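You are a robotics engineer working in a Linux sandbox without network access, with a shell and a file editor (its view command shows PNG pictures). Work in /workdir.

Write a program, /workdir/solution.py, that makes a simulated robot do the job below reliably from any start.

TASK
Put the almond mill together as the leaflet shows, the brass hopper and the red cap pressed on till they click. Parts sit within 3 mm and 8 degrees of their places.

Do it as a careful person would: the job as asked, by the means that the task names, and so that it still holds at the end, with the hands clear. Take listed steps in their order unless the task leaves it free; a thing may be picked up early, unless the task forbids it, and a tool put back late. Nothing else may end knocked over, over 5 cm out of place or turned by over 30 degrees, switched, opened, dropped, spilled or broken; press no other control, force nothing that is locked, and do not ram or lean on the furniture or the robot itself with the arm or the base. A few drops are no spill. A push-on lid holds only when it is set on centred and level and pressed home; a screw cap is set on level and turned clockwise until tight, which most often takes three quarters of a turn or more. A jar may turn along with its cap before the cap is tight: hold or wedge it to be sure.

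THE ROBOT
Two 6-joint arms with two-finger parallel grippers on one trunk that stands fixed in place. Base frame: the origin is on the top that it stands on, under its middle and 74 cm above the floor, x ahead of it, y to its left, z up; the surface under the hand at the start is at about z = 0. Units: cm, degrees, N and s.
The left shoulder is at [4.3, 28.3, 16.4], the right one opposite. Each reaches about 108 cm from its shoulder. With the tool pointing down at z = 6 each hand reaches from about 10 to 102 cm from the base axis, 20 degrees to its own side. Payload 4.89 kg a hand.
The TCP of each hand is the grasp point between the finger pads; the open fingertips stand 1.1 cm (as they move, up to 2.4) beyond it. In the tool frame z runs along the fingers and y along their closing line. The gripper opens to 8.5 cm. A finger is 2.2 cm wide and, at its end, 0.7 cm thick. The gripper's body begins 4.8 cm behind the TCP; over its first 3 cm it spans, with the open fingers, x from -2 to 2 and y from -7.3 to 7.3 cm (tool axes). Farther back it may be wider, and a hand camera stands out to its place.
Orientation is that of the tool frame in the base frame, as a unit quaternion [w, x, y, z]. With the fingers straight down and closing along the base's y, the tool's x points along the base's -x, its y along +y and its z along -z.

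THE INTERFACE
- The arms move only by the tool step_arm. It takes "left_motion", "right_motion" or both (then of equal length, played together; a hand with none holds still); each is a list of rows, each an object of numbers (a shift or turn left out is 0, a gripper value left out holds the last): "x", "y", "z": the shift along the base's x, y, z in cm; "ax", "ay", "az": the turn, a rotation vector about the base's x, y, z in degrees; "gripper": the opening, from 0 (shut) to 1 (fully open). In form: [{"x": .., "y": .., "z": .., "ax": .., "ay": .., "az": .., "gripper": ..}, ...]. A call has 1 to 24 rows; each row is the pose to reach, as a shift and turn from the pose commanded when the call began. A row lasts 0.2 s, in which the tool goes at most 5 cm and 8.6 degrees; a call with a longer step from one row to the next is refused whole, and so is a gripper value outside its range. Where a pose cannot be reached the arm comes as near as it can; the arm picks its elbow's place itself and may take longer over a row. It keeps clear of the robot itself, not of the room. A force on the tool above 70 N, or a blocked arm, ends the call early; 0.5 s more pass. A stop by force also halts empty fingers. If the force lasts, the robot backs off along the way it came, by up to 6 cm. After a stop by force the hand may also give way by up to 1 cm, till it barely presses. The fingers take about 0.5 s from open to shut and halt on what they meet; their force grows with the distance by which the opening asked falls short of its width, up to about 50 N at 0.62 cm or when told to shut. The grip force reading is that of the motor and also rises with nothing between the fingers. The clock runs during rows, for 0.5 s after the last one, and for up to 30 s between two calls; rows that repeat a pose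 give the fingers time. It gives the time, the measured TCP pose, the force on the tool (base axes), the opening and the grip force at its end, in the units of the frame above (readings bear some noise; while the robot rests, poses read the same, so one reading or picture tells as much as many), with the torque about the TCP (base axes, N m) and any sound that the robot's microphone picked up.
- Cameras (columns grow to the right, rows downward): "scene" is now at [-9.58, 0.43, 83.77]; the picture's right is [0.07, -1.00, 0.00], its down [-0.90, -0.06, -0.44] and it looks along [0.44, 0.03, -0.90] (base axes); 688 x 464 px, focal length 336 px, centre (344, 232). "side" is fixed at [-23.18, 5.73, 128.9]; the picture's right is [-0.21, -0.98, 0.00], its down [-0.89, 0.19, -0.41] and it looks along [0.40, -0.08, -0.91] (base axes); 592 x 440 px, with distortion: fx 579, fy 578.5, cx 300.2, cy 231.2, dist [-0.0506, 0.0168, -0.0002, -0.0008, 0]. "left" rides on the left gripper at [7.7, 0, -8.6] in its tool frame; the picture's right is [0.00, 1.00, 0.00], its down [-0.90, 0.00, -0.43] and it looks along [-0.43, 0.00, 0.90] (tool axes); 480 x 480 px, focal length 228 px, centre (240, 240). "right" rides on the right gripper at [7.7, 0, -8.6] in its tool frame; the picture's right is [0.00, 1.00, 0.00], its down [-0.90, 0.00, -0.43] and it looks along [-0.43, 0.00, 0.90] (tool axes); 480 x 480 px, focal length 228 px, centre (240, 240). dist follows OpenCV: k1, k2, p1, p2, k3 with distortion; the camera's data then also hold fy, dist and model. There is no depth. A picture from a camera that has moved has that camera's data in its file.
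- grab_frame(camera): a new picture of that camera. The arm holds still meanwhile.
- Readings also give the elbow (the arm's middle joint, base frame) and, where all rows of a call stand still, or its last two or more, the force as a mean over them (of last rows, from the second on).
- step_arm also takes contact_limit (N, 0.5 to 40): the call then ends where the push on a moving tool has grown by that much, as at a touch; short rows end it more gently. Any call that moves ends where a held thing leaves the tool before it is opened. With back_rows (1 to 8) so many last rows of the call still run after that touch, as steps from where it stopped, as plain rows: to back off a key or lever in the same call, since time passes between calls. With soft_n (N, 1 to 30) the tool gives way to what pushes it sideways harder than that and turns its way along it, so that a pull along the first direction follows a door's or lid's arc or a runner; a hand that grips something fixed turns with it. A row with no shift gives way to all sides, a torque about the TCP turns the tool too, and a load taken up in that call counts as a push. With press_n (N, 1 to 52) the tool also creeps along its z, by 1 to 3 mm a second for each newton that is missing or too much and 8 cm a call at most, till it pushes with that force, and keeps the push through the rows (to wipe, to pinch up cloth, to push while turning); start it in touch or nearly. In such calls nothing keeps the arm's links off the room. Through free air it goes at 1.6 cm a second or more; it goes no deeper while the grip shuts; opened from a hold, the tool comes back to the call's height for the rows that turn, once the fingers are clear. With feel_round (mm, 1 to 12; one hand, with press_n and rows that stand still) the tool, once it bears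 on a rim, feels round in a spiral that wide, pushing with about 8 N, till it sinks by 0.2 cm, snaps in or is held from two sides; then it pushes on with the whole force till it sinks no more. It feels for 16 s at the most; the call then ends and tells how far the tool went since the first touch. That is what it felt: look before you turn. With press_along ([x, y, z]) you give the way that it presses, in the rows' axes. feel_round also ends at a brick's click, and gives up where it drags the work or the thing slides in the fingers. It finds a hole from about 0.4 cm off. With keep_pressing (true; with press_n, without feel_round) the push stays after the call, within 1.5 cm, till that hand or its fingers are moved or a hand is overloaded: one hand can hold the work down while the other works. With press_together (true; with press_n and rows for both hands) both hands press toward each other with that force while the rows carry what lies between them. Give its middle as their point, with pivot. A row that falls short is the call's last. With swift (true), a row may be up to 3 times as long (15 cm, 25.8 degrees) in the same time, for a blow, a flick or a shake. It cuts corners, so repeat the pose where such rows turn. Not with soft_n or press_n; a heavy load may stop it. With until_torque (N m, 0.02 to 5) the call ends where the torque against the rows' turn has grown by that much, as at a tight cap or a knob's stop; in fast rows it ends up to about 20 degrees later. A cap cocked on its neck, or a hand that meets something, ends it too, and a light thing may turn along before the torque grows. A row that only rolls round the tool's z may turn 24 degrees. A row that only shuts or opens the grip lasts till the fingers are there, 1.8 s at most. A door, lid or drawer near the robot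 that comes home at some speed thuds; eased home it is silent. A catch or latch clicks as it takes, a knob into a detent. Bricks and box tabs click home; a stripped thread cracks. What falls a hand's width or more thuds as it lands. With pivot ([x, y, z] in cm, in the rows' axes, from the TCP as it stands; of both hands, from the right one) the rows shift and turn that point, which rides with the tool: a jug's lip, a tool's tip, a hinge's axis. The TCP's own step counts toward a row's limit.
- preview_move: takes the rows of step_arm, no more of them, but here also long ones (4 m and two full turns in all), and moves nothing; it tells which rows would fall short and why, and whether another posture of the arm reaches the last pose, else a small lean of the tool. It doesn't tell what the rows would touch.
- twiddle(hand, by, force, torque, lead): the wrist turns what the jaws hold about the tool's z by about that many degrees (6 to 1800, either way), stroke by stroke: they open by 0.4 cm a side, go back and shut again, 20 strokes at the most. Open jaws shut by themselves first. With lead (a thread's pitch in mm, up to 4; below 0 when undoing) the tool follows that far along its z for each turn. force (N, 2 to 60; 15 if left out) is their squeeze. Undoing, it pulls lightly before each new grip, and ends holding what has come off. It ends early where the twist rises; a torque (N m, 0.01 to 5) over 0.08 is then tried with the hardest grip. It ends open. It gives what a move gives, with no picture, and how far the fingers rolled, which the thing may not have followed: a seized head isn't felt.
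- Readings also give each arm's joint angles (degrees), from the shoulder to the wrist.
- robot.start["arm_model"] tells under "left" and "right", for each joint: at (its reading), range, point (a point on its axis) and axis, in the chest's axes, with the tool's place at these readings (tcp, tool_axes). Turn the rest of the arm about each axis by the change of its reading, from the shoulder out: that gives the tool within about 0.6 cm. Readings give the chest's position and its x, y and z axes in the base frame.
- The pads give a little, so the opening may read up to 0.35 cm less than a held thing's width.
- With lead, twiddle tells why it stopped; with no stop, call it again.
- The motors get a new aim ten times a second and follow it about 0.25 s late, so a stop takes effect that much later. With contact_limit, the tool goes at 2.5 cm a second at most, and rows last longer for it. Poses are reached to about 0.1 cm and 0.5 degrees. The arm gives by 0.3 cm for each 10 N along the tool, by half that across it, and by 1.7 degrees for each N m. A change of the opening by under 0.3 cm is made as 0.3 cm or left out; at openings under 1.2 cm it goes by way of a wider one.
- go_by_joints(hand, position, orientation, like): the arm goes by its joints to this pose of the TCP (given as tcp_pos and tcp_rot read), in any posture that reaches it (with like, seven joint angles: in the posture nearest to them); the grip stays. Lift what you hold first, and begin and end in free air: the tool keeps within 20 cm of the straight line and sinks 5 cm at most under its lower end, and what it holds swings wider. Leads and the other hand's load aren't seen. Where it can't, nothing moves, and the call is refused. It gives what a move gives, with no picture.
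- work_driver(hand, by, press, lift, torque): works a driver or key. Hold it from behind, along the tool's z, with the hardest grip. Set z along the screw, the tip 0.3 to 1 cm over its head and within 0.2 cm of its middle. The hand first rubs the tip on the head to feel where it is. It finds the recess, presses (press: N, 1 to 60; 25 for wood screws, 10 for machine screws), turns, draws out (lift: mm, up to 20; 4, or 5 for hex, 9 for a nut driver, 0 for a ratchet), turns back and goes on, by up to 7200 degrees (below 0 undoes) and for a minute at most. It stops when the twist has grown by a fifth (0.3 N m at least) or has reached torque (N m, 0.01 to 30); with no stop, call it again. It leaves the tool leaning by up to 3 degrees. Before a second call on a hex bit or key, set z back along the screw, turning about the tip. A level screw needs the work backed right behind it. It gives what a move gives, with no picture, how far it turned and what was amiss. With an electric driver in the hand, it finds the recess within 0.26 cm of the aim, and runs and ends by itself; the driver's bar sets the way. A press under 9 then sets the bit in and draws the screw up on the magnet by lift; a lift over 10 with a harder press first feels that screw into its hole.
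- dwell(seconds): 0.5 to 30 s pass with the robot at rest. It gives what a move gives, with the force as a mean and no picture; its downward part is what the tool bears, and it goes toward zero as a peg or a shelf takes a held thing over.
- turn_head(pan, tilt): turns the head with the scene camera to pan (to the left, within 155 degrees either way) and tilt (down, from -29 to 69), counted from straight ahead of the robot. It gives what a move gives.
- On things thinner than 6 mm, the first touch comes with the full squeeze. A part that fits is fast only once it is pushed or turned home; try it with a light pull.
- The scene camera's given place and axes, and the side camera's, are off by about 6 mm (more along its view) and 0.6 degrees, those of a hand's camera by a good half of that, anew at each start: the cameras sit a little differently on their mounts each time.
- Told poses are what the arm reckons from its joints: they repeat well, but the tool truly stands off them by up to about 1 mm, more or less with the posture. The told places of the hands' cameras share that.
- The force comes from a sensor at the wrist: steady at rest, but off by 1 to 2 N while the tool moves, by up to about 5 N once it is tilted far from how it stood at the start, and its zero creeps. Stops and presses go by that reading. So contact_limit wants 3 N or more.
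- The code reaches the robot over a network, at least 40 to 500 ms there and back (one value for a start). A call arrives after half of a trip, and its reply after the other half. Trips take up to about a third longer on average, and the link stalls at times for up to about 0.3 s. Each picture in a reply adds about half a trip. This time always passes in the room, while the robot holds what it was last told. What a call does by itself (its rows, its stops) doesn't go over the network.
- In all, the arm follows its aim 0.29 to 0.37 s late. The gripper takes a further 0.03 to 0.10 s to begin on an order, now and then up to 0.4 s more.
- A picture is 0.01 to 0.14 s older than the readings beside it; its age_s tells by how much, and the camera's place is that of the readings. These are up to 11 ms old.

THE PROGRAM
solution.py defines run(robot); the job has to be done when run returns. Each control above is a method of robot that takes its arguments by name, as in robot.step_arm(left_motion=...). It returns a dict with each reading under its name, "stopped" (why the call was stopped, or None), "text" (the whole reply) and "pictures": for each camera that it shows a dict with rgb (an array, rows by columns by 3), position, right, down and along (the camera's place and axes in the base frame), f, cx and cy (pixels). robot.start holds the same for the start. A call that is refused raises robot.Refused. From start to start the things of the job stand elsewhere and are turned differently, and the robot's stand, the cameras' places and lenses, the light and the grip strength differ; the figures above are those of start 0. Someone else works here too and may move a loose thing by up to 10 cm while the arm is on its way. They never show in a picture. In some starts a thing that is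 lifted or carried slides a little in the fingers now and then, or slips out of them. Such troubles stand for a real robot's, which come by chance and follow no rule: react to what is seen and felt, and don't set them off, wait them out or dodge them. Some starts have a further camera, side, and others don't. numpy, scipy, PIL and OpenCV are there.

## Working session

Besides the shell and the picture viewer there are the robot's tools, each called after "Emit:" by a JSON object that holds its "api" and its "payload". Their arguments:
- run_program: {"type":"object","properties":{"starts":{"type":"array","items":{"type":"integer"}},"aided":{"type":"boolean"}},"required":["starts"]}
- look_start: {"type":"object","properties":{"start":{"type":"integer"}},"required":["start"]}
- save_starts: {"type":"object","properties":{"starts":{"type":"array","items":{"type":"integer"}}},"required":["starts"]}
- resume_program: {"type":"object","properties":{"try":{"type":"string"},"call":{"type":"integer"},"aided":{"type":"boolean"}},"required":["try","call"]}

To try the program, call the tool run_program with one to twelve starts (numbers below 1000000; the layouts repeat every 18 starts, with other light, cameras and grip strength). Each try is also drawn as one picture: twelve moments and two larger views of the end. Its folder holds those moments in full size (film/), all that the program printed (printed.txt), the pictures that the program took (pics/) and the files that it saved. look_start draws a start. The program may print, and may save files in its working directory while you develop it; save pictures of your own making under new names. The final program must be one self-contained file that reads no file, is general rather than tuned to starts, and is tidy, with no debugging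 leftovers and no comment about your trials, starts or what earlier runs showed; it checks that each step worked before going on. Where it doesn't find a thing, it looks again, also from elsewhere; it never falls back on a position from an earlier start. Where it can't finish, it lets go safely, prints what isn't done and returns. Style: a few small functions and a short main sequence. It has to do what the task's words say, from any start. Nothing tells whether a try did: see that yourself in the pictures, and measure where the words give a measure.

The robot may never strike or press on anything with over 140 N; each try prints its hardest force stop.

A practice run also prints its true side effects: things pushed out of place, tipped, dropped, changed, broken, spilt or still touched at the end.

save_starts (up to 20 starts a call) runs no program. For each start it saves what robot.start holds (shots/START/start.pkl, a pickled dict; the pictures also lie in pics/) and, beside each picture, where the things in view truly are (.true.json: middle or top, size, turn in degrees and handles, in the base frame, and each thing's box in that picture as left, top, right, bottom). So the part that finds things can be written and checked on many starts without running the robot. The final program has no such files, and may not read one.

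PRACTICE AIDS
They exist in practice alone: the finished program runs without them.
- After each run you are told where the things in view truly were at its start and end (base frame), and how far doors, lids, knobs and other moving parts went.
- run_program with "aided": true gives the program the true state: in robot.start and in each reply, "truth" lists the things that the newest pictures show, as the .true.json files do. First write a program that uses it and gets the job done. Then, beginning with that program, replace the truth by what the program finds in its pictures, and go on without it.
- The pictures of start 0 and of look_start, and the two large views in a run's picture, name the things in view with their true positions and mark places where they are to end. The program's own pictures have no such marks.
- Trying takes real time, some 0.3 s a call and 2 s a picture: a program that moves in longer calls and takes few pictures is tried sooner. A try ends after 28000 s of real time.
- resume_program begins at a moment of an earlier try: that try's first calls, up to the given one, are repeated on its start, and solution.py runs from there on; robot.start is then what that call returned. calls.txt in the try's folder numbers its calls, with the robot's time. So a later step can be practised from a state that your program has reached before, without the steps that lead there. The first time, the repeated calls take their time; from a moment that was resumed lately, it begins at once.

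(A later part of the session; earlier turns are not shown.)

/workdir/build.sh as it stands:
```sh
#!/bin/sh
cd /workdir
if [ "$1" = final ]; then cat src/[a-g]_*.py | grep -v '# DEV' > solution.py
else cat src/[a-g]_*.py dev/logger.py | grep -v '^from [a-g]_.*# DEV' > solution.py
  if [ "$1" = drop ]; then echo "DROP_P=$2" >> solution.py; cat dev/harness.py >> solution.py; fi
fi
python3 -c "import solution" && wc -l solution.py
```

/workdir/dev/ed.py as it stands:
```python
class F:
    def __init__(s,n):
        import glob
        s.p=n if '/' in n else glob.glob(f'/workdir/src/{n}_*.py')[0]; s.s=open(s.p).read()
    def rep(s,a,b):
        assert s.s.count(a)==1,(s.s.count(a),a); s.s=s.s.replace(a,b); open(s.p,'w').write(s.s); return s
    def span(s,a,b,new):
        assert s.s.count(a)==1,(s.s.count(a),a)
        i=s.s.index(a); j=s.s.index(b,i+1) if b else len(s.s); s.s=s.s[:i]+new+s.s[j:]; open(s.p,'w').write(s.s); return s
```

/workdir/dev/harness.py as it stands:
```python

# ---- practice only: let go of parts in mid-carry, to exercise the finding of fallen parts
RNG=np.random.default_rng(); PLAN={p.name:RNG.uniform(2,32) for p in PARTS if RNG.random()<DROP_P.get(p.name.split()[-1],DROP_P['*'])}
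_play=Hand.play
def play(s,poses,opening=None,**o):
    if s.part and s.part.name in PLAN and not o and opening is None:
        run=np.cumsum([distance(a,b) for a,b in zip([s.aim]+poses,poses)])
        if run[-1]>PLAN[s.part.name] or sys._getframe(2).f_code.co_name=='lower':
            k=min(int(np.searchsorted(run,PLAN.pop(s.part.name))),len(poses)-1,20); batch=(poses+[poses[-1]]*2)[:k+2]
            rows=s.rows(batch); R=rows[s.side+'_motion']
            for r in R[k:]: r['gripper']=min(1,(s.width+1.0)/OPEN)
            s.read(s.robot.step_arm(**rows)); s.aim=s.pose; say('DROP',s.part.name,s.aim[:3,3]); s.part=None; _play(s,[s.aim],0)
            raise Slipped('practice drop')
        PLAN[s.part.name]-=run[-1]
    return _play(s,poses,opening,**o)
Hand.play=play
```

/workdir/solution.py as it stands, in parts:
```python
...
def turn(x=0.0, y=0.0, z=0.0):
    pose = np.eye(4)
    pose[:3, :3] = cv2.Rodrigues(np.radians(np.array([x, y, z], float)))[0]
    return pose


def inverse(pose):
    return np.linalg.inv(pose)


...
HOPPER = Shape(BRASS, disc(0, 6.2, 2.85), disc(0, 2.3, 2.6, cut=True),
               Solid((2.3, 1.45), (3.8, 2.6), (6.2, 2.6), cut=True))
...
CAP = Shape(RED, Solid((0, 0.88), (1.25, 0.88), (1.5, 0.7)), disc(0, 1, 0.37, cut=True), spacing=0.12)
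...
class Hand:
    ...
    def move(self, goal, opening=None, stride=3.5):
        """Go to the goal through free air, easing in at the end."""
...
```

Emit:
{"api": "run_program", "payload": {"starts": [2000,2001,2002,2003,2004,2005,2006,2007,2008]}}

```text
start 2000: the program ran to its end; ended at 541 s after 306 calls; force stops 0; side effects: none; picture: runs/020_start2000/film.png
truly, at the start (base frame, cm): mill foot middle [34.7, 1.2, 1.4], turned 73.0 degrees; catch cup middle [43.7, 32.2, 3.5], turned 6.0 degrees; burr housing middle [21.6, 29.1, 2.3], turned 170.0 degrees; ring burr middle [29.7, 32.9, 2.1], turned 40.0 degrees; burr spindle middle [35.2, 18.5, 6.6], turned -96.0 degrees; hopper lid middle [19.2, -31.6, 1.6], turned 39.0 degrees; mill crank middle [30.5, -22.0, 2.5], turned 149.0 degrees; wooden grip middle [25.9, -10.3, 2.8], turned 66.0 degrees; hopper middle [40.1, -11.8, 4.1], turned -180.0 degrees; spindle cap middle [42.2, -33.9, 0.8], turned -39.0 degrees; mill leaflet middle [57.2, -1.3, 13.3], turned -90.0 degrees; mill parts board middle [29.7, 24.6, 1.2], turned -96.0 degrees; crank board middle [32.0, -21.5, 1.0], turned -90.0 degrees
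truly, at the end (base frame, cm): mill foot middle [34.7, 1.2, 1.4], turned 73.0 degrees; catch cup middle [34.7, 1.2, 4.0], turned -17.0 degrees; burr housing middle [34.6, 1.2, 7.2], turned 163.0 degrees; ring burr middle [34.6, 1.3, 8.3], turned 43.0 degrees; burr spindle middle [34.6, 1.3, 11.4], turned -108.0 degrees; hopper lid middle [34.6, 1.3, 13.8], turned 19.0 degrees; mill crank middle [31.1, 2.4, 16.5], turned 162.0 degrees; wooden grip middle [27.5, 3.5, 17.5], turned 63.0 degrees; hopper middle [34.6, 1.2, 10.3], turned -178.0 degrees; spindle cap middle [34.5, 1.3, 16.9], turned -117.0 degrees; napkin middle [33.6, -53.8, 3.2], its own corners [[34.8, -46.5, 0.0], [39.9, -54.2, 0.4], [32.7, -61.8, 0.1], [29.3, -54.5, 3.5]], 19% lying open; mill parts board middle [29.8, 24.6, 1.2], turned -96.0 degrees; crank board middle [32.0, -21.5, 1.0], turned -90.0 degrees
The mill is put together.

start 2001: the program ran to its end; ended at 724 s after 363 calls; force stops 0; side effects: none; picture: runs/020_start2001/film.png
truly, at the start (base frame, cm): mill foot middle [35.6, 0.5, 1.4], turned -20.0 degrees; catch cup middle [46.6, 32.7, 3.8], turned 12.0 degrees; burr housing middle [32.9, 31.1, 2.3], turned -164.0 degrees; ring burr middle [24.6, 21.2, 1.8], turned -116.0 degrees; burr spindle middle [43.6, 22.3, 6.6], turned -85.0 degrees; hopper lid middle [24.5, -32.4, 1.6], turned 44.0 degrees; mill crank middle [49.9, -29.0, 1.5], turned -95.0 degrees; wooden grip middle [37.3, -26.0, 2.8], turned -160.0 degrees; hopper middle [33.2, -16.8, 4.1], turned 10.0 degrees; spindle cap middle [52.3, -20.2, 0.8], turned 161.0 degrees; mill leaflet middle [62.4, 2.1, 13.3], turned -92.0 degrees; mill parts board middle [37.1, 27.2, 1.2], turned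 -85.0 degrees; crank board middle [37.0, -21.5, 1.0], turned -90.0 degrees
truly, at the end (base frame, cm): mill foot middle [35.6, 0.5, 1.4], turned -20.0 degrees; catch cup middle [35.5, 0.5, 4.0], turned -20.0 degrees; burr housing middle [35.4, 0.4, 7.2], turned 160.0 degrees; ring burr middle [35.4, 0.5, 8.3], turned -80.0 degrees; burr spindle middle [35.4, 0.4, 11.4], turned -110.0 degrees; hopper lid middle [35.4, 0.4, 13.8], turned 22.0 degrees; mill crank middle [34.1, -3.1, 16.5], turned -110.0 degrees; wooden grip middle [32.8, -6.6, 17.5], turned -165.0 degrees; hopper middle [35.4, 0.4, 10.3], turned 15.0 degrees; spindle cap middle [35.4, 0.3, 16.9], turned -134.0 degrees; napkin middle [38.6, -53.8, 3.2], its own corners [[39.8, -46.5, 0.0], [44.9, -54.2, 0.4], [37.7, -61.8, 0.1], [34.3, -54.5, 3.5]], 19% lying open; mill parts board middle [37.1, 27.2, 1.2], turned -85.0 degrees; crank board middle [37.0, -21.5, 1.0], turned -90.0 degrees
The mill is put together.

start 2002: the program ran to its end; ended at 510 s after 302 calls; force stops 0; side effects: none; picture: runs/020_start2002/film.png
truly, at the start (base frame, cm): mill foot middle [25.4, 6.5, 1.4], turned -176.0 degrees; catch cup middle [39.4, 34.0, 3.8], turned -160.0 degrees; burr housing middle [19.9, 32.3, 2.3], turned -53.0 degrees; ring burr middle [13.7, 21.7, 1.8], turned 113.0 degrees; burr spindle middle [32.7, 22.5, 6.6], turned -95.0 degrees; hopper lid middle [14.5, -15.3, 1.6], turned -95.0 degrees; mill crank middle [21.2, -23.6, 2.6], turned -140.0 degrees; wooden grip middle [38.7, -13.8, 2.8], turned 11.0 degrees; hopper middle [31.6, -6.4, 4.1], turned 35.0 degrees; spindle cap middle [13.6, -7.5, 0.8], turned -83.0 degrees; mill leaflet middle [52.6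, 5.0, 13.3], turned -90.0 degrees; mill parts board middle [27.2, 28.5, 1.2], turned -95.0 degrees; crank board middle [27.8, -16.9, 1.0], turned -90.0 degrees
truly, at the end (base frame, cm): mill foot middle [25.4, 6.5, 1.4], turned -176.0 degrees; catch cup middle [25.4, 6.5, 3.9], turned -176.0 degrees; burr housing middle [25.3, 6.6, 7.1], turned 4.0 degrees; ring burr middle [25.3, 6.6, 8.3], turned 123.0 degrees; burr spindle middle [25.3, 6.5, 11.4], turned -88.0 degrees; hopper lid middle [25.3, 6.5, 13.8], turned -92.0 degrees; mill crank middle [25.4, 2.8, 16.5], turned -88.0 degrees; wooden grip middle [25.5, -0.9, 17.5], turned 17.0 degrees; hopper middle [25.3, 6.6, 10.3], turned 32.0 degrees; spindle cap middle [25.3, 6.4, 16.9], turned -77.0 degrees; napkin middle [28.6, -48.8, 3.2], its own corners [[29.8, -41.5, 0.0], [34.9, -49.1, 0.4], [27.7, -56.8, 0.1], [24.4, -49.5, 3.5]], 19% lying open; mill parts board middle [27.2, 28.4, 1.2], turned -95.0 degrees; crank board middle [27.7, -16.9, 1.0], turned -90.0 degrees
The mill is put together.

start 2003: the program ran to its end; ended at 627 s after 305 calls; force stops 0; side effects: none; picture: runs/020_start2003/film.png
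truly, at the start (base frame, cm): mill foot middle [43.2, 3.1, 1.4], turned 169.0 degrees; catch cup middle [25.9, 36.5, 3.5], turned -146.0 degrees; burr housing middle [23.7, 24.4, 2.1], turned -161.0 degrees; ring burr middle [32.1, 21.9, 2.1], turned 42.0 degrees; burr spindle middle [42.7, 18.9, 6.6], turned -88.0 degrees; hopper lid middle [26.5, -15.0, 2.0], turned -151.0 degrees; mill crank middle [41.3, -33.7, 2.1], turned 114.0 degrees; wooden grip middle [36.7, -17.3, 2.8], turned -1.0 degrees; hopper middle [44.4, -9.7, 3.9], turned 72.0 degrees; spindle cap middle [34.8, -33.1, 1.8], turned -84.0 degrees; mill leaflet middle [62.8, 2.2, 13.3], turned -91.0 degrees; mill parts board middle [36.5, 24.2, 1.2], turned -88.0 degrees; crank board middle [37.2, -22.4, 1.0], turned -90.0 degrees
truly, at the end (base frame, cm): mill foot middle [43.2, 3.1, 1.4], turned 169.0 degrees; catch cup middle [43.2, 3.1, 4.0], turned -101.0 degrees; burr housing middle [43.2, 3.1, 7.2], turned -101.0 degrees; ring burr middle [43.3, 3.1, 8.3], turned 19.0 degrees; burr spindle middle [43.2, 3.1, 11.4], turned -97.0 degrees; hopper lid middle [43.2, 3.2, 13.8], turned -159.0 degrees; mill crank middle [39.5, 3.6, 16.5], turned 173.0 degrees; wooden grip middle [35.8, 4.0, 17.5], turned -4.0 degrees; hopper middle [43.2, 3.1, 10.3], turned 60.0 degrees; spindle cap middle [43.1, 3.2, 16.9], turned -88.0 degrees; napkin middle [38.6, -53.8, 3.2], its own corners [[39.8, -46.5, 0.0], [44.9, -54.2, 0.4], [37.7, -61.8, 0.1], [34.3, -54.5, 3.5]], 19% lying open; mill parts board middle [36.5, 24.1, 1.2], turned -88.0 degrees; crank board middle [37.2, -22.4, 1.0], turned -90.0 degrees
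The mill is put together.

start 2004: the program ran to its end; ended at 770 s after 391 calls; force stops 0; side effects: none; picture: runs/020_start2004/film.png
truly, at the start (base frame, cm): mill foot middle [23.8, 0.8, 1.4], turned -132.0 degrees; catch cup middle [39.6, 27.8, 3.5], turned -89.0 degrees; burr housing middle [26.0, 28.3, 2.3], turned 90.0 degrees; ring burr middle [22.7, 36.2, 1.8], turned 53.0 degrees; burr spindle middle [31.9, 17.8, 6.6], turned -93.0 degrees; hopper lid middle [15.1, -16.7, 1.8], turned -31.0 degrees; mill crank middle [25.9, -28.0, 2.5], turned -55.0 degrees; wooden grip middle [32.4, -32.1, 2.8], turned 18.0 degrees; hopper middle [35.3, -23.8, 4.1], turned -4.0 degrees; spindle cap middle [36.5, -7.8, 0.8], turned -87.0 degrees; mill leaflet middle [52.9, 2.1, 13.3], turned -90.0 degrees; mill parts board middle [26.2, 23.6, 1.2], turned -93.0 degrees; crank board middle [27.6, -22.0, 1.0], turned -91.0 degrees
truly, at the end (base frame, cm): mill foot middle [23.8, 0.8, 1.4], turned -132.0 degrees; catch cup middle [23.8, 0.8, 4.0], turned -131.0 degrees; burr housing middle [23.7, 0.8, 7.2], turned 139.0 degrees; ring burr middle [23.7, 0.8, 8.3], turned 79.0 degrees; burr spindle middle [23.7, 0.8, 11.4], turned -127.0 degrees; hopper lid middle [23.7, 0.8, 13.8], turned -34.0 degrees; mill crank middle [21.5, -2.2, 16.5], turned -127.0 degrees; wooden grip middle [19.2, -5.2, 17.5], turned 24.0 degrees; hopper middle [23.7, 0.8, 10.3], turned -7.0 degrees; spindle cap middle [23.7, 0.7, 16.9], turned -59.0 degrees; napkin middle [28.6, -53.8, 3.2], its own corners [[29.8, -46.5, 0.0], [34.9, -54.2, 0.4], [27.7, -61.8, 0.1], [24.3, -54.5, 3.5]], 19% lying open; mill parts board middle [26.2, 23.5, 1.2], turned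 -93.0 degrees; crank board middle [27.6, -22.0, 1.0], turned -91.0 degrees
The mill is put together.

start 2005: the program ran to its end; ended at 518 s after 291 calls; force stops 0; side effects: none; picture: runs/020_start2005/film.png
truly, at the start (base frame, cm): mill foot middle [30.1, -3.5, 1.4], turned -100.0 degrees; catch cup middle [22.1, 20.8, 3.8], turned -23.0 degrees; burr housing middle [21.8, 30.7, 2.1], turned -47.0 degrees; ring burr middle [30.1, 15.9, 2.1], turned 74.0 degrees; burr spindle middle [38.0, 13.0, 6.6], turned -90.0 degrees; hopper lid middle [37.0, -35.8, 2.0], turned 16.0 degrees; mill crank middle [26.0, -30.0, 2.8], turned -90.0 degrees; wooden grip middle [40.9, -29.1, 2.8], turned -169.0 degrees; hopper middle [26.8, -19.0, 4.1], turned -83.0 degrees; spindle cap middle [27.3, -37.2, 1.8], turned 59.0 degrees; mill leaflet middle [55.5, -8.6, 13.3], turned -90.0 degrees; crank board middle [32.0, -26.5, 1.0], turned -90.0 degrees; mill parts board middle [32.0, 18.5, 1.2], turned -90.0 degrees; napkin middle [33.6, -58.8, 3.2], its own corners [[34.8, -51.5, 0.0], [39.9, -59.1, 0.4], [32.7, -66.8, 0.1], [29.4, -59.5, 3.5]], 19% lying open
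truly, at the end (base frame, cm): mill foot middle [30.1, -3.5, 1.4], turned -100.0 degrees; catch cup middle [30.2, -3.5, 4.0], turned -9.0 degrees; burr housing middle [30.2, -3.5, 7.2], turned -9.0 degrees; ring burr middle [30.3, -3.5, 8.3], turned 50.0 degrees; burr spindle middle [30.2, -3.6, 11.4], turned -94.0 degrees; hopper lid middle [30.2, -3.6, 13.8], turned -3.0 degrees; mill crank middle [29.9, -7.2, 16.5], turned -95.0 degrees; wooden grip middle [29.6, -10.9, 17.5], turned -166.0 degrees; hopper middle [30.2, -3.5, 10.3], turned -84.0 degrees; spindle cap middle [30.2, -3.6, 16.9], turned 51.0 degrees; napkin middle [33.6, -58.8, 3.2], its own corners [[34.8, -51.5, 0.0], [39.9, -59.1, 0.4], [32.7, -66.8, 0.1], [29.4, -59.5, 3.5]], 19% lying open; crank board middle [32.0, -26.4, 1.0], turned -90.0 degrees; mill parts board middle [32.0, 18.4, 1.2], turned -90.0 degrees; mill leaflet middle [55.5, -8.6, 13.3], turned -90.0 degrees
The mill is put together.

start 2006: the program ran to its end; ended at 550 s after 306 calls; force stops 0; side effects: none; picture: runs/020_start2006/film.png
truly, at the start (base frame, cm): mill foot middle [36.3, -1.6, 1.4], turned -86.0 degrees; catch cup middle [42.7, 31.3, 3.5], turned 27.0 degrees; burr housing middle [27.2, 27.2, 2.3], turned -75.0 degrees; ring burr middle [40.0, 19.6, 2.1], turned -165.0 degrees; burr spindle middle [43.0, 13.0, 6.6], turned -90.0 degrees; hopper lid middle [33.6, -15.6, 2.0], turned -23.0 degrees; mill crank middle [31.6, -33.9, 2.5], turned 167.0 degrees; wooden grip middle [43.4, -21.8, 2.8], turned -173.0 degrees; hopper middle [50.6, -33.0, 3.8], turned -52.0 degrees; spindle cap middle [30.8, -28.7, 1.8], turned -170.0 degrees; mill leaflet middle [62.1, -1.8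, 13.3], turned -90.0 degrees; crank board middle [37.0, -26.5, 1.0], turned -90.0 degrees; mill parts board middle [37.0, 18.5, 1.2], turned -90.0 degrees; napkin middle [38.6, -58.8, 3.2], its own corners [[39.8, -51.5, 0.0], [44.9, -59.1, 0.4], [37.7, -66.8, 0.1], [34.4, -59.5, 3.5]], 19% lying open
truly, at the end (base frame, cm): mill foot middle [36.3, -1.6, 1.4], turned -86.0 degrees; catch cup middle [36.4, -1.5, 4.0], turned 4.0 degrees; burr housing middle [36.3, -1.6, 7.2], turned -86.0 degrees; ring burr middle [36.3, -1.6, 8.3], turned -146.0 degrees; burr spindle middle [36.3, -1.5, 11.4], turned -88.0 degrees; hopper lid middle [36.3, -1.5, 13.8], turned -39.0 degrees; mill crank middle [32.6, -1.7, 16.5], turned -178.0 degrees; wooden grip middle [28.9, -1.8, 17.5], turned -170.0 degrees; hopper middle [36.3, -1.6, 10.3], turned -55.0 degrees; spindle cap middle [36.2, -1.5, 16.9], turned 116.0 degrees; napkin middle [38.6, -58.8, 3.2], its own corners [[39.8, -51.5, 0.0], [44.9, -59.1, 0.4], [37.7, -66.8, 0.1], [34.4, -59.5, 3.5]], 19% lying open; crank board middle [37.0, -26.5, 1.0], turned -90.0 degrees; mill parts board middle [37.0, 18.5, 1.2], turned -90.0 degrees
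The mill is put together.

start 2007: the program ran to its end; ended at 492 s after 288 calls; force stops 0; side effects: none; picture: runs/020_start2007/film.png
truly, at the start (base frame, cm): mill foot middle [31.3, 0.6, 1.4], turned -94.0 degrees; catch cup middle [35.3, 32.6, 3.8], turned -60.0 degrees; burr housing middle [24.4, 35.2, 2.3], turned -122.0 degrees; ring burr middle [30.8, 16.9, 2.1], turned 2.0 degrees; burr spindle middle [39.1, 22.1, 6.6], turned -88.0 degrees; hopper lid middle [27.9, -13.6, 2.0], turned -138.0 degrees; mill crank middle [23.9, -26.2, 2.5], turned 30.0 degrees; wooden grip middle [23.6, -33.2, 2.8], turned 127.0 degrees; hopper middle [42.2, -12.0, 3.7], turned 8.0 degrees; spindle cap middle [23.3, -20.2, 1.8], turned 82.0 degrees; mill leaflet middle [57.1, -1.2, 13.3], turned -91.0 degrees; mill parts board middle [32.9, 27.3, 1.2], turned -88.0 degrees; crank board middle [31.2, -23.5, 1.0], turned -90.0 degrees
truly, at the end (base frame, cm): mill foot middle [31.3, 0.6, 1.4], turned -94.0 degrees; catch cup middle [31.3, 0.6, 4.0], turned -94.0 degrees; burr housing middle [31.3, 0.5, 7.1], turned -94.0 degrees; ring burr middle [31.3, 0.5, 8.3], turned 26.0 degrees; burr spindle middle [31.3, 0.5, 11.4], turned -87.0 degrees; hopper lid middle [31.3, 0.6, 13.8], turned -138.0 degrees; mill crank middle [35.0, 0.7, 16.5], turned 3.0 degrees; wooden grip middle [38.8, 0.9, 17.5], turned 112.0 degrees; hopper middle [31.3, 0.5, 10.3], turned 19.0 degrees; spindle cap middle [31.4, 0.6, 16.9], turned 73.0 degrees; napkin middle [33.6, -53.8, 3.2], its own corners [[34.8, -46.5, 0.0], [39.9, -54.2, 0.4], [32.7, -61.8, 0.1], [29.3, -54.5, 3.5]], 19% lying open; mill parts board middle [32.9, 27.3, 1.2], turned -88.0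 degrees; crank board middle [31.2, -23.5, 1.0], turned -90.0 degrees
The mill is put together.

start 2008: the program ran to its end; ended at 544 s after 299 calls; force stops 0; side effects: none; picture: runs/020_start2008/film.png
truly, at the start (base frame, cm): mill foot middle [41.5, 0.2, 1.4], turned -178.0 degrees; catch cup middle [42.7, 31.4, 3.8], turned -152.0 degrees; burr housing middle [26.6, 23.6, 2.3], turned -165.0 degrees; ring burr middle [35.0, 12.9, 2.1], turned -54.0 degrees; burr spindle middle [41.5, 19.2, 6.6], turned -79.0 degrees; hopper lid middle [37.0, -28.2, 2.0], turned -173.0 degrees; mill crank middle [48.7, -27.7, 2.1], turned 167.0 degrees; wooden grip middle [35.7, -14.9, 2.8], turned -92.0 degrees; hopper middle [44.7, -19.0, 4.1], turned 31.0 degrees; spindle cap middle [37.6, -10.5, 1.8], turned 15.0 degrees; mill leaflet middle [61.8, 1.0, 13.3], turned -89.0 degrees; crank board middle [37.0, -21.5, 1.0], turned -90.0 degrees; mill parts board middle [34.5, 23.4, 1.2], turned -79.0 degrees; napkin middle [38.6, -53.8, 3.2], its own corners [[39.8, -46.5, 0.0], [44.9, -54.2, 0.4], [37.7, -61.8, 0.1], [34.3, -54.5, 3.5]], 19% lying open
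truly, at the end (base frame, cm): mill foot middle [41.5, 0.2, 1.4], turned -178.0 degrees; catch cup middle [41.5, 0.2, 4.0], turned -178.0 degrees; burr housing middle [41.5, 0.2, 7.2], turned -178.0 degrees; ring burr middle [41.5, 0.1, 8.3], turned -58.0 degrees; burr spindle middle [41.5, 0.2, 11.4], turned -81.0 degrees; hopper lid middle [41.5, 0.2, 13.8], turned -171.0 degrees; mill crank middle [40.9, 3.8, 16.5], turned 99.0 degrees; wooden grip middle [40.4, 7.5, 17.5], turned -87.0 degrees; hopper middle [41.5, 0.2, 10.3], turned 38.0 degrees; spindle cap middle [41.5, 0.3, 16.9], turned 17.0 degrees; napkin middle [38.6, -53.8, 3.2], its own corners [[39.8, -46.5, 0.0], [44.9, -54.2, 0.4], [37.7, -61.8, 0.1], [34.3, -54.5, 3.5]], 19% lying open; mill parts board middle [34.5, 23.3, 1.2], turned -79.0 degrees; crank board middle [37.0, -21.5, 1.0], turned -90.0 degrees
hopper lid: it is no longer there
The mill is put together.
```

View /workdir/runs/020_start2008/film.png

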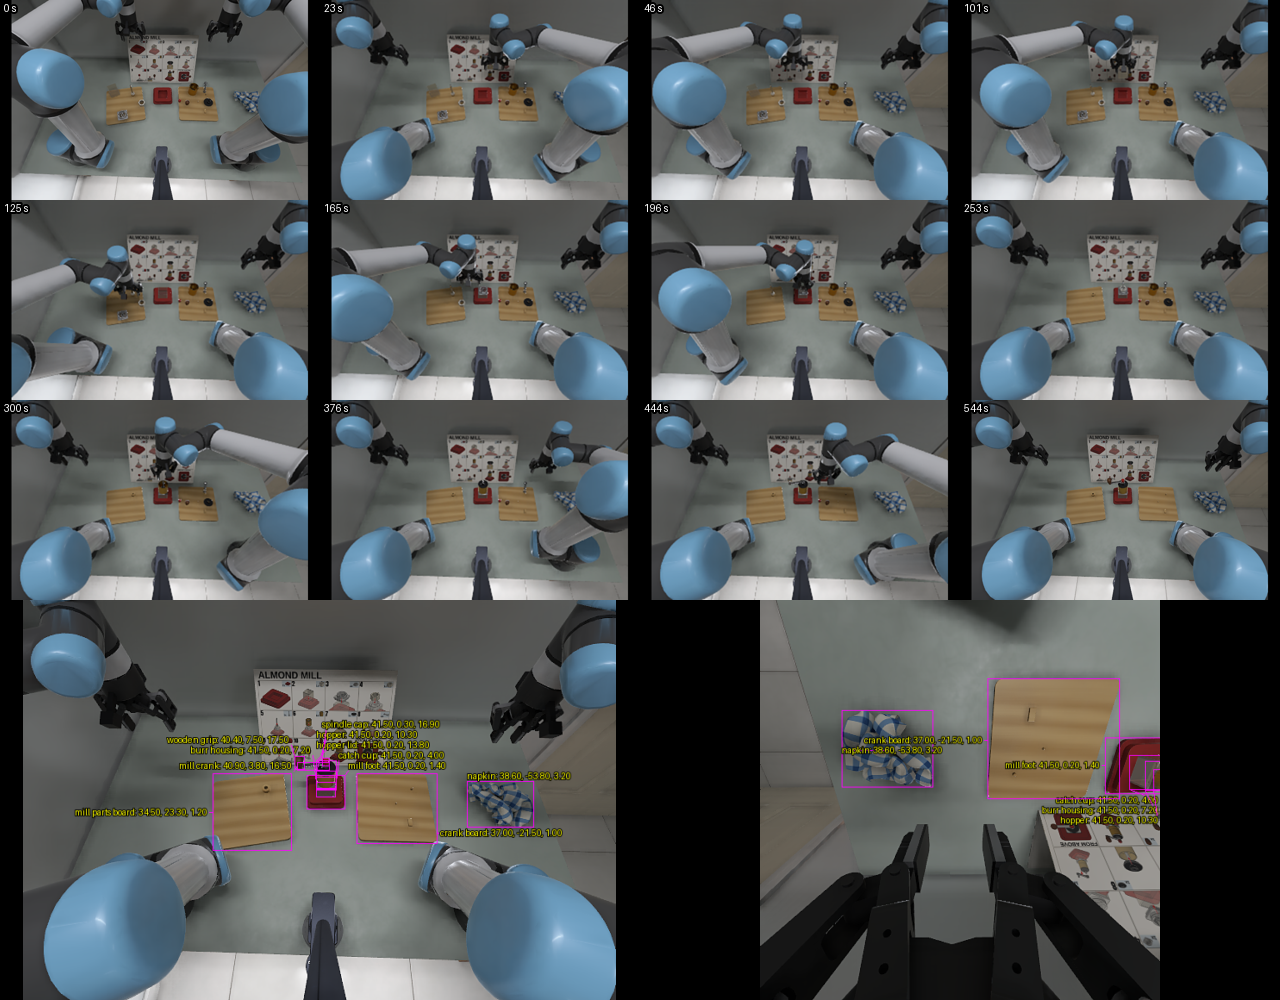

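```bash
cd /workdir && cp solution.py dev/final_020.py && ls runs/020_start2008 runs/020_start2008/film | head -40; for d in runs/020_*; do echo $d; cat $d/printed.txt; done; head -5 runs/020_start2004/calls.txt; tail -5 runs/020_start2004/calls.txt
```

```text
runs/020_start2008:
calls.txt
film
film.png
pics
printed.txt
solution.py

runs/020_start2008/film:
00_0s.png
01_23s.png
02_46s.png
03_101s.png
04_125s.png
05_165s.png
06_196s.png
07_253s.png
08_300s.png
09_376s.png
10_444s.png
11_544s.png
runs/020_start2000
The mill is put together.
runs/020_start2001
The mill is put together.
runs/020_start2002
The mill is put together.
runs/020_start2003
The mill is put together.
runs/020_start2004
The mill is put together.
runs/020_start2005
The mill is put together.
runs/020_start2006
The mill is put together.
runs/020_start2007
The mill is put together.
runs/020_start2008
hopper lid: it is no longer there
The mill is put together.
1 1.5 s step_arm
2 4.5 s step_arm
3 6.4 s step_arm
4 9.2 s step_arm
5 11.3 s step_arm
387 760.3 s step_arm
388 760.7 s grab_frame
389 763.1 s step_arm
390 763.5 s grab_frame
391 769.3 s step_arm
```

```bash
cd /workdir && cat > dev/tidy2.py <<'E'
from ed import F
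F('g').rep('''    """Turn the seated crank, and the spindle with it, square to the foot."""
''','''    """Turn the seated crank square to the foot, first past that by its play so that the spindle follows all the way."""
''').rep('''    hand.move(hub @ turn(z=angle) @ inverse(hand.hold))
''','''    for past in (np.sign(angle) * CRANK_PLAY, 0):
        hand.move(hub @ turn(z=angle + past) @ inverse(hand.hold))
''')
F('b').rep('''CLICKING = {HOPPER, CAP}
''','''CLICKING = {HOPPER, CAP}
CRANK_PLAY = 7  # how far the crank turns on the spindle's square before it takes the spindle along
''')
E
./py tidy2.py && ./build.sh final && awk 'length>120' solution.py; diff solution.py dev/final_020.py
```

```text
1396 solution.py
322d321
< CRANK_PLAY = 7  # how far the crank turns on the spindle's square before it takes the spindle along
1292c1291
<     """Turn the seated crank square to the foot, first past that by its play so that the spindle follows all the way."""
---
>     """Turn the seated crank, and the spindle with it, square to the foot."""
1295,1296c1294
<     for past in (np.sign(angle) * CRANK_PLAY, 0):
<         hand.move(hub @ turn(z=angle + past) @ inverse(hand.hold))
---
>     hand.move(hub @ turn(z=angle) @ inverse(hand.hold))
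```

Emit:
{"api": "run_program", "payload": {"starts": [2009,2010,2011,2012,2013,2014,2015,2016,2017,2026]}}

```text
start 2009: the program ran to its end; ended at 600 s after 356 calls; force stops 0; side effects: none; picture: runs/021_start2009/film.png
truly, at the start (base frame, cm): mill foot middle [32.5, 4.4, 1.4], turned 101.0 degrees; catch cup middle [21.9, 40.7, 3.6], turned -30.0 degrees; burr housing middle [23.3, 30.6, 2.3], turned -157.0 degrees; ring burr middle [30.0, 16.1, 1.7], turned -23.0 degrees; burr spindle middle [38.9, 24.0, 6.6], turned -86.0 degrees; hopper lid middle [21.8, -20.4, 2.0], turned 59.0 degrees; mill crank middle [40.7, -12.9, 2.5], turned -147.0 degrees; wooden grip middle [42.3, -20.6, 2.8], turned -44.0 degrees; hopper middle [32.7, -25.7, 4.1], turned -80.0 degrees; spindle cap middle [15.9, -12.0, 0.8], turned -166.0 degrees; mill leaflet middle [57.6, 2.5, 13.3], turned -92.0 degrees; crank board middle [32.2, -18.0, 1.0], turned -82.0 degrees; mill parts board middle [32.5, 29.0, 1.2], turned -86.0 degrees; napkin middle [33.6, -48.8, 3.2], its own corners [[34.8, -41.5, 0.0], [39.9, -49.2, 0.4], [32.7, -56.8, 0.1], [29.3, -49.5, 3.5]], 19% lying open
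truly, at the end (base frame, cm): mill foot middle [32.5, 4.4, 1.4], turned 101.0 degrees; catch cup middle [32.5, 4.4, 4.0], turned 10.0 degrees; burr housing middle [32.4, 4.5, 7.2], turned -170.0 degrees; ring burr middle [32.4, 4.4, 8.3], turned 10.0 degrees; burr spindle middle [32.3, 4.5, 11.4], turned -80.0 degrees; hopper lid middle [32.3, 4.5, 13.8], turned 54.0 degrees; mill crank middle [28.7, 3.8, 16.5], turned -170.0 degrees; wooden grip middle [25.0, 3.2, 17.5], turned -52.0 degrees; hopper middle [32.4, 4.5, 10.3], turned -71.0 degrees; spindle cap middle [32.2, 4.5, 16.9], turned -30.0 degrees; napkin middle [33.6, -48.8, 3.2], its own corners [[34.8, -41.5, 0.0], [39.9, -49.2, 0.4], [32.7, -56.8, 0.1], [29.3, -49.5, 3.5]], 19% lying open; mill parts board middle [32.5, 28.9, 1.2], turned -86.0 degrees; crank board middle [32.2, -18.0, 1.0], turned -82.0 degrees
The mill is put together.

start 2010: the program ran to its end; ended at 583 s after 317 calls; force stops 0; side effects: none; picture: runs/021_start2010/film.png
truly, at the start (base frame, cm): mill foot middle [39.5, -5.0, 1.4], turned 13.0 degrees; catch cup middle [26.6, 30.3, 3.8], turned -75.0 degrees; burr housing middle [26.0, 20.1, 2.3], turned -22.0 degrees; ring burr middle [34.7, 8.0, 1.8], turned 92.0 degrees; burr spindle middle [42.7, 17.1, 6.6], turned -76.0 degrees; hopper lid middle [24.2, -29.9, 1.7], turned -100.0 degrees; mill crank middle [24.9, -16.2, 2.1], turned -79.0 degrees; wooden grip middle [31.3, -36.6, 2.8], turned -66.0 degrees; hopper middle [44.7, -31.1, 4.1], turned -61.0 degrees; spindle cap middle [35.4, -20.5, 1.8], turned 168.0 degrees; mill leaflet middle [61.4, -5.9, 13.3], turned -90.0 degrees; crank board middle [37.0, -26.5, 1.0], turned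 -90.0 degrees; mill parts board middle [35.6, 21.1, 1.2], turned -76.0 degrees; napkin middle [38.6, -58.8, 3.2], its own corners [[39.8, -51.5, 0.0], [44.9, -59.1, 0.4], [37.7, -66.8, 0.1], [34.4, -59.5, 3.5]], 19% lying open
truly, at the end (base frame, cm): mill foot middle [39.5, -5.0, 1.4], turned 13.0 degrees; catch cup middle [39.5, -5.1, 4.0], turned -77.0 degrees; burr housing middle [39.4, -5.0, 7.2], turned 13.0 degrees; ring burr middle [39.4, -5.1, 8.3], turned 73.0 degrees; burr spindle middle [39.5, -5.0, 11.4], turned -75.0 degrees; hopper lid middle [39.5, -5.0, 13.8], turned -113.0 degrees; mill crank middle [43.1, -4.1, 16.5], turned 14.0 degrees; wooden grip middle [46.7, -3.2, 17.5], turned -63.0 degrees; hopper middle [39.5, -5.0, 10.3], turned -53.0 degrees; spindle cap middle [39.6, -5.0, 16.9], turned 158.0 degrees; napkin middle [38.6, -58.8, 3.2], its own corners [[39.8, -51.5, 0.0], [44.9, -59.1, 0.4], [37.7, -66.8, 0.1], [34.4, -59.5, 3.5]], 19% lying open; crank board middle [37.0, -26.5, 1.0], turned -90.0 degrees; mill parts board middle [35.6, 21.1, 1.2], turned -76.0 degrees
The mill is put together.

start 2011: the program did not end by itself; ended at 489 s after 280 calls; force stops 0; side effects: none; picture: runs/021_start2011/film.png
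truly, at the start (base frame, cm): mill foot middle [32.8, 4.9, 1.4], turned -93.0 degrees; catch cup middle [32.5, 17.1, 3.8], turned -81.0 degrees; burr housing middle [18.7, 20.4, 2.0], turned -35.0 degrees; ring burr middle [42.8, 16.8, 1.8], turned 48.0 degrees; burr spindle middle [38.0, 23.0, 6.6], turned -90.0 degrees; hopper lid middle [28.6, -17.1, 2.0], turned 176.0 degrees; mill crank middle [26.8, -27.8, 2.2], turned -75.0 degrees; wooden grip middle [17.4, -15.6, 1.2], turned -136.0 degrees; hopper middle [39.2, -7.3, 4.1], turned -179.0 degrees; spindle cap middle [32.1, -3.8, 0.9], turned 180.0 degrees; mill parts board middle [32.0, 28.5, 1.2], turned -90.0 degrees; mill leaflet middle [57.0, 6.0, 13.3], turned -90.0 degrees; crank board middle [32.0, -16.5, 1.0], turned -90.0 degrees
truly, at the end (base frame, cm): mill foot middle [32.8, 4.9, 1.4], turned -93.0 degrees; catch cup middle [32.8, 5.0, 4.0], turned -93.0 degrees; burr housing middle [32.7, 5.0, 7.2], turned -3.0 degrees; ring burr middle [32.8, 5.0, 8.3], turned 57.0 degrees; burr spindle middle [32.7, 4.9, 11.4], turned -93.0 degrees; hopper lid middle [32.7, 4.9, 13.8], turned 167.0 degrees; mill crank middle [32.5, 1.2, 16.4], turned -93.0 degrees; wooden grip middle [17.4, -15.6, 1.2], turned -136.0 degrees; hopper middle [32.7, 5.0, 10.3], turned 178.0 degrees; spindle cap middle [32.1, -3.8, 0.9], turned 180.0 degrees; crank board middle [32.0, -16.5, 1.0], turned -90.0 degrees; mill leaflet middle [57.0, 6.0, 13.3], turned -90.0 degrees; mill parts board middle [32.0, 28.5, 1.2], turned -90.0 degrees
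mill crank: it slipped out of the fingers

start 2012: the program ran to its end; ended at 669 s after 339 calls; force stops 0; side effects: none; picture: runs/021_start2012/film.png
truly, at the start (base frame, cm): mill foot middle [28.8, -0.1, 1.4], turned 18.0 degrees; catch cup middle [18.5, 12.8, 3.4], turned 112.0 degrees; burr housing middle [31.0, 22.6, 2.3], turned 135.0 degrees; ring burr middle [40.3, 33.7, 2.1], turned 96.0 degrees; burr spindle middle [38.0, 18.0, 6.6], turned -90.0 degrees; hopper lid middle [36.6, -33.9, 2.0], turned -57.0 degrees; mill crank middle [18.9, -27.0, 2.2], turned 110.0 degrees; wooden grip middle [36.5, -26.5, 2.8], turned 82.0 degrees; hopper middle [42.2, -15.2, 4.1], turned 76.0 degrees; spindle cap middle [44.3, -31.0, 0.8], turned 76.0 degrees; mill leaflet middle [57.5, 0.5, 13.3], turned -91.0 degrees; crank board middle [31.4, -22.5, 1.0], turned -91.0 degrees; mill parts board middle [32.0, 23.5, 1.2], turned -90.0 degrees; napkin middle [33.6, -53.8, 3.2], its own corners [[34.8, -46.5, 0.0], [39.9, -54.2, 0.4], [32.7, -61.8, 0.1], [29.3, -54.5, 3.5]], 19% lying open
truly, at the end (base frame, cm): mill foot middle [28.8, -0.1, 1.4], turned 18.0 degrees; catch cup middle [28.8, -0.1, 4.0], turned 108.0 degrees; burr housing middle [28.8, -0.1, 7.2], turned 108.0 degrees; ring burr middle [28.8, -0.1, 8.3], turned 108.0 degrees; burr spindle middle [28.9, 0.0, 11.4], turned -72.0 degrees; hopper lid middle [28.9, 0.0, 13.8], turned -57.0 degrees; mill crank middle [32.4, 1.1, 16.5], turned 18.0 degrees; wooden grip middle [36.0, 2.3, 17.5], turned 71.0 degrees; hopper middle [28.8, -0.1, 10.3], turned 68.0 degrees; spindle cap middle [29.0, 0.0, 16.9], turned 75.0 degrees; napkin middle [33.6, -53.8, 3.2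], its own corners [[34.8, -46.5, 0.0], [39.9, -54.2, 0.4], [32.7, -61.8, 0.1], [29.3, -54.5, 3.5]], 19% lying open; mill parts board middle [32.0, 23.4, 1.2], turned -90.0 degrees; crank board middle [31.4, -22.5, 1.0], turned -91.0 degrees
The mill is put together.

start 2013: the program ran to its end; ended at 619 s after 334 calls; force stops 0; side effects: none; picture: runs/021_start2013/film.png
truly, at the start (base frame, cm): mill foot middle [37.0, -11.1, 1.4], turned -93.0 degrees; catch cup middle [32.6, 20.5, 3.8], turned -110.0 degrees; burr housing middle [27.9, 11.2, 2.3], turned 70.0 degrees; ring burr middle [27.2, 2.1, 1.7], turned 7.0 degrees; burr spindle middle [36.5, 10.0, 6.6], turned -87.0 degrees; hopper lid middle [21.7, -23.5, 2.0], turned -153.0 degrees; mill crank middle [23.5, -35.0, 2.5], turned 59.0 degrees; wooden grip middle [47.9, -41.4, 1.2], turned -93.0 degrees; hopper middle [40.3, -23.0, 4.1], turned 151.0 degrees; spindle cap middle [33.3, -38.3, 1.8], turned 22.0 degrees; mill leaflet middle [57.1, -12.7, 13.3], turned -93.0 degrees; crank board middle [31.7, -31.7, 1.0], turned -89.0 degrees; mill parts board middle [30.2, 15.2, 1.2], turned -87.0 degrees; napkin middle [33.6, -63.8, 3.2], its own corners [[34.8, -56.5, 0.0], [39.9, -64.2, 0.4], [32.7, -71.8, 0.1], [29.3, -64.5, 3.5]], 19% lying open
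truly, at the end (base frame, cm): mill foot middle [37.0, -11.1, 1.4], turned -93.0 degrees; catch cup middle [37.0, -11.1, 4.0], turned -93.0 degrees; burr housing middle [37.0, -11.0, 7.2], turned 87.0 degrees; ring burr middle [37.0, -11.1, 8.3], turned 27.0 degrees; burr spindle middle [37.0, -11.1, 11.4], turned -94.0 degrees; hopper lid middle [37.0, -11.1, 13.8], turned -150.0 degrees; mill crank middle [36.7, -14.8, 16.5], turned -94.0 degrees; wooden grip middle [36.3, -18.5, 17.5], turned -180.0 degrees; hopper middle [37.0, -11.0, 10.3], turned 148.0 degrees; spindle cap middle [37.0, -11.2, 16.9], turned 18.0 degrees; crank board middle [31.7, -31.7, 1.0], turned -89.0 degrees; napkin middle [33.6, -63.8, 3.2], its own corners [[34.8, -56.5, 0.0], [39.9, -64.2, 0.4], [32.7, -71.8, 0.1], [29.3, -64.5, 3.5]], 19% lying open; mill leaflet middle [57.1, -12.7, 13.3], turned -93.0 degrees; mill parts board middle [30.2, 15.3, 1.2], turned -87.0 degrees
hopper lid: it is no longer there
The mill is put together.

start 2014: the program ran to its end; ended at 539 s after 308 calls; force stops 0; side effects: none; picture: runs/021_start2014/film.png
truly, at the start (base frame, cm): mill foot middle [37.9, 5.7, 1.4], turned 2.0 degrees; catch cup middle [41.7, 38.1, 3.8], turned 123.0 degrees; burr housing middle [26.0, 18.3, 2.3], turned -154.0 degrees; ring burr middle [38.6, 16.0, 1.8], turned -142.0 degrees; burr spindle middle [38.0, 23.0, 6.6], turned -90.0 degrees; hopper lid middle [22.5, -10.8, 2.0], turned 123.0 degrees; mill crank middle [19.9, -24.1, 2.2], turned -134.0 degrees; wooden grip middle [30.2, -26.6, 2.8], turned -4.0 degrees; hopper middle [42.0, -12.5, 4.1], turned -94.0 degrees; spindle cap middle [31.1, -20.2, 1.8], turned -24.0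 degrees; mill leaflet middle [56.9, 7.0, 13.3], turned -89.0 degrees; mill parts board middle [32.0, 28.5, 1.2], turned -90.0 degrees; crank board middle [31.9, -16.7, 1.0], turned -89.0 degrees
truly, at the end (base frame, cm): mill foot middle [37.9, 5.7, 1.4], turned 3.0 degrees; catch cup middle [37.9, 5.7, 4.0], turned 93.0 degrees; burr housing middle [37.8, 5.8, 7.2], turned -177.0 degrees; ring burr middle [37.8, 5.8, 8.3], turned -118.0 degrees; burr spindle middle [37.8, 5.7, 11.4], turned -89.0 degrees; hopper lid middle [37.8, 5.7, 13.8], turned 127.0 degrees; mill crank middle [37.8, 2.0, 16.5], turned -89.0 degrees; wooden grip middle [37.9, -1.7, 17.5], turned 3.0 degrees; hopper middle [37.8, 5.8, 10.3], turned -91.0 degrees; spindle cap middle [37.8, 5.7, 16.9], turned -41.0 degrees; napkin middle [33.6, -48.8, 3.2], its own corners [[34.8, -41.5, 0.0], [39.9, -49.2, 0.4], [32.7, -56.8, 0.1], [29.3, -49.5, 3.5]], 19% lying open; mill parts board middle [32.0, 28.5, 1.2], turned -90.0 degrees; crank board middle [31.9, -16.6, 1.0], turned -89.0 degrees
The mill is put together.

start 2015: the program ran to its end; ended at 663 s after 345 calls; force stops 0; side effects: none; picture: runs/021_start2015/film.png
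truly, at the start (base frame, cm): mill foot middle [41.8, 1.6, 1.4], turned -87.0 degrees; catch cup middle [38.2, 29.1, 3.8], turned -141.0 degrees; burr housing middle [27.0, 33.1, 2.3], turned -4.0 degrees; ring burr middle [24.9, 24.6, 2.1], turned -96.0 degrees; burr spindle middle [39.5, 18.8, 6.6], turned -96.0 degrees; hopper lid middle [35.4, -25.2, 2.0], turned -66.0 degrees; mill crank middle [26.5, -34.0, 2.1], turned 82.0 degrees; wooden grip middle [16.2, -23.5, 1.2], turned -54.0 degrees; hopper middle [45.5, -10.1, 3.8], turned 54.0 degrees; spindle cap middle [41.9, -33.6, 1.8], turned 145.0 degrees; mill leaflet middle [63.0, 0.4, 13.3], turned -91.0 degrees; mill parts board middle [34.1, 24.8, 1.2], turned -96.0 degrees; crank board middle [37.1, -23.2, 1.0], turned -83.0 degrees
truly, at the end (base frame, cm): mill foot middle [41.8, 1.6, 1.4], turned -87.0 degrees; catch cup middle [41.8, 1.6, 4.0], turned -87.0 degrees; burr housing middle [41.8, 1.7, 7.2], turned 3.0 degrees; ring burr middle [41.7, 1.6, 8.3], turned -117.0 degrees; burr spindle middle [41.8, 1.7, 11.4], turned -86.0 degrees; hopper lid middle [41.8, 1.7, 13.8], turned -64.0 degrees; mill crank middle [45.5, 1.9, 16.5], turned 4.0 degrees; wooden grip middle [49.2, 2.2, 17.5], turned -61.0 degrees; hopper middle [41.8, 1.7, 10.3], turned 52.0 degrees; spindle cap middle [41.9, 1.7, 16.9], turned 154.0 degrees; napkin middle [38.6, -53.8, 3.2], its own corners [[39.8, -46.5, 0.0], [44.9, -54.2, 0.4], [37.7, -61.8, 0.1], [34.3, -54.5, 3.5]], 19% lying open; mill parts board middle [34.1, 24.9, 1.2], turned -96.0 degrees; crank board middle [37.1, -23.2, 1.0], turned -83.0 degrees
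The mill is put together.

start 2016: the program ran to its end; ended at 534 s after 303 calls; force stops 0; side effects: none; picture: runs/021_start2016/film.png
truly, at the start (base frame, cm): mill foot middle [26.8, 6.3, 1.4], turned -173.0 degrees; catch cup middle [29.0, 24.7, 3.8], turned 66.0 degrees; burr housing middle [19.1, 19.9, 2.2], turned -30.0 degrees; ring burr middle [42.4, 27.7, 2.1], turned 43.0 degrees; burr spindle middle [37.3, 24.8, 6.6], turned -87.0 degrees; hopper lid middle [26.2, -9.9, 2.0], turned -169.0 degrees; mill crank middle [21.0, -28.4, 2.4], turned 159.0 degrees; wooden grip middle [25.7, -18.8, 2.8], turned 175.0 degrees; hopper middle [39.4, -9.3, 4.1], turned 144.0 degrees; spindle cap middle [22.1, -22.7, 1.8], turned -98.0 degrees; mill leaflet middle [57.6, 5.3, 13.3], turned -89.0 degrees; crank board middle [31.6, -18.7, 1.0], turned -89.0 degrees; mill parts board middle [31.0, 30.0, 1.2], turned -87.0 degrees
truly, at the end (base frame, cm): mill foot middle [26.8, 6.3, 1.4], turned -173.0 degrees; catch cup middle [26.8, 6.4, 4.0], turned 97.0 degrees; burr housing middle [26.8, 6.4, 7.2], turned 7.0 degrees; ring burr middle [26.9, 6.4, 8.3], turned 7.0 degrees; burr spindle middle [26.8, 6.4, 11.4], turned -83.0 degrees; hopper lid middle [26.8, 6.4, 13.8], turned 180.0 degrees; mill crank middle [23.1, 5.9, 16.5], turned -173.0 degrees; wooden grip middle [19.4, 5.4, 17.5], turned 173.0 degrees; hopper middle [26.8, 6.4, 10.3], turned 144.0 degrees; spindle cap middle [26.7, 6.4, 16.9], turned -106.0 degrees; napkin middle [33.6, -48.8, 3.2], its own corners [[34.8, -41.5, 0.0], [39.9, -49.2, 0.4], [32.7, -56.8, 0.1], [29.3, -49.5, 3.5]], 19% lying open; mill parts board middle [31.0, 29.9, 1.2], turned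 -87.0 degrees; crank board middle [31.6, -18.7, 1.0], turned -89.0 degrees
The mill is put together.

start 2017: the program ran to its end; ended at 774 s after 407 calls; force stops 0; side effects: none; picture: runs/021_start2017/film.png
truly, at the start (base frame, cm): mill foot middle [40.5, 2.3, 1.4], turned -101.0 degrees; catch cup middle [39.5, 32.3, 3.8], turned -174.0 degrees; burr housing middle [36.2, 15.8, 2.3], turned 88.0 degrees; ring burr middle [23.5, 28.9, 1.8], turned 99.0 degrees; burr spindle middle [43.3, 19.5, 6.6], turned -85.0 degrees; hopper lid middle [24.5, -22.4, 1.8], turned -172.0 degrees; mill crank middle [34.5, -11.4, 2.1], turned -138.0 degrees; wooden grip middle [20.0, -16.0, 1.8], turned -64.0 degrees; hopper middle [44.7, -20.5, 4.1], turned 29.0 degrees; spindle cap middle [24.9, -29.4, 1.8], turned -72.0 degrees; mill leaflet middle [62.5, 6.1, 13.3], turned -92.0 degrees; crank board middle [37.3, -21.8, 1.0], turned -94.0 degrees; mill parts board middle [36.9, 24.5, 1.2], turned -85.0 degrees
truly, at the end (base frame, cm): mill foot middle [40.5, 2.3, 1.4], turned -101.0 degrees; catch cup middle [40.5, 2.3, 4.0], turned 169.0 degrees; burr housing middle [40.5, 2.3, 7.1], turned 79.0 degrees; ring burr middle [40.5, 2.2, 8.3], turned 139.0 degrees; burr spindle middle [40.4, 2.2, 11.4], turned -102.0 degrees; hopper lid middle [40.4, 2.2, 13.8], turned 162.0 degrees; mill crank middle [39.7, -1.4, 16.5], turned -102.0 degrees; wooden grip middle [38.9, -5.1, 17.5], turned -86.0 degrees; hopper middle [40.5, 2.3, 10.3], turned 19.0 degrees; spindle cap middle [40.4, 2.1, 16.9], turned -79.0 degrees; napkin middle [38.6, -53.8, 3.2], its own corners [[39.8, -46.5, 0.0], [44.9, -54.2, 0.4], [37.7, -61.8, 0.1], [34.3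, -54.5, 3.5]], 19% lying open; mill parts board middle [36.9, 24.5, 1.2], turned -85.0 degrees; crank board middle [37.3, -21.9, 1.0], turned -94.0 degrees
burr housing: it is no longer there
wooden grip: it is no longer there
The mill is put together.

start 2026: the program ran to its end; ended at 574 s after 244 calls; force stops 0; side effects: none; picture: runs/021_start2026/film.png
truly, at the start (base frame, cm): mill foot middle [41.5, 0.2, 1.4], turned -178.0 degrees; catch cup middle [42.7, 31.5, 3.8], turned -152.0 degrees; burr housing middle [26.6, 23.6, 2.3], turned -165.0 degrees; ring burr middle [34.9, 12.9, 2.1], turned -54.0 degrees; burr spindle middle [41.4, 19.2, 6.6], turned -79.0 degrees; hopper lid middle [37.0, -28.2, 2.0], turned -173.0 degrees; mill crank middle [48.7, -27.7, 2.1], turned 168.0 degrees; wooden grip middle [35.7, -14.9, 2.8], turned -92.0 degrees; hopper middle [44.7, -19.0, 4.1], turned 31.0 degrees; spindle cap middle [37.6, -10.5, 1.8], turned 15.0 degrees; mill leaflet middle [61.8, 1.0, 13.3], turned -89.0 degrees; mill parts board middle [34.5, 23.4, 1.2], turned -79.0 degrees; crank board middle [37.0, -21.5, 1.0], turned -90.0 degrees
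truly, at the end (base frame, cm): mill foot middle [41.5, 0.2, 1.4], turned -178.0 degrees; catch cup middle [42.7, 31.5, 3.8], turned -152.0 degrees; burr housing middle [26.6, 23.6, 2.3], turned -165.0 degrees; ring burr middle [34.9, 12.9, 2.1], turned -54.0 degrees; burr spindle middle [41.4, 19.2, 6.6], turned -79.0 degrees; hopper lid middle [37.0, -28.2, 2.0], turned -173.0 degrees; mill crank middle [48.7, -27.7, 2.1], turned 168.0 degrees; wooden grip middle [35.7, -14.9, 2.8], turned -92.0 degrees; hopper middle [44.7, -19.0, 4.1], turned 31.0 degrees; spindle cap middle [37.6, -10.5, 1.8], turned 15.0 degrees; napkin middle [38.6, -53.8, 3.2], its own corners [[39.8, -46.5, 0.0], [44.9, -54.1, 0.4], [37.7, -61.8, 0.1], [34.4, -54.5, 3.5]], 19% lying open; mill parts board middle [34.5, 23.4, 1.2], turned -79.0 degrees; crank board middle [37.0, -21.5, 1.0], turned -90.0 degrees
catch cup: it is nowhere to be seen
Stopped: the catch cup could not be put on. Not done: catch cup, burr housing, ring burr, burr spindle, hopper, hopper lid, mill crank, spindle cap, wooden grip
```

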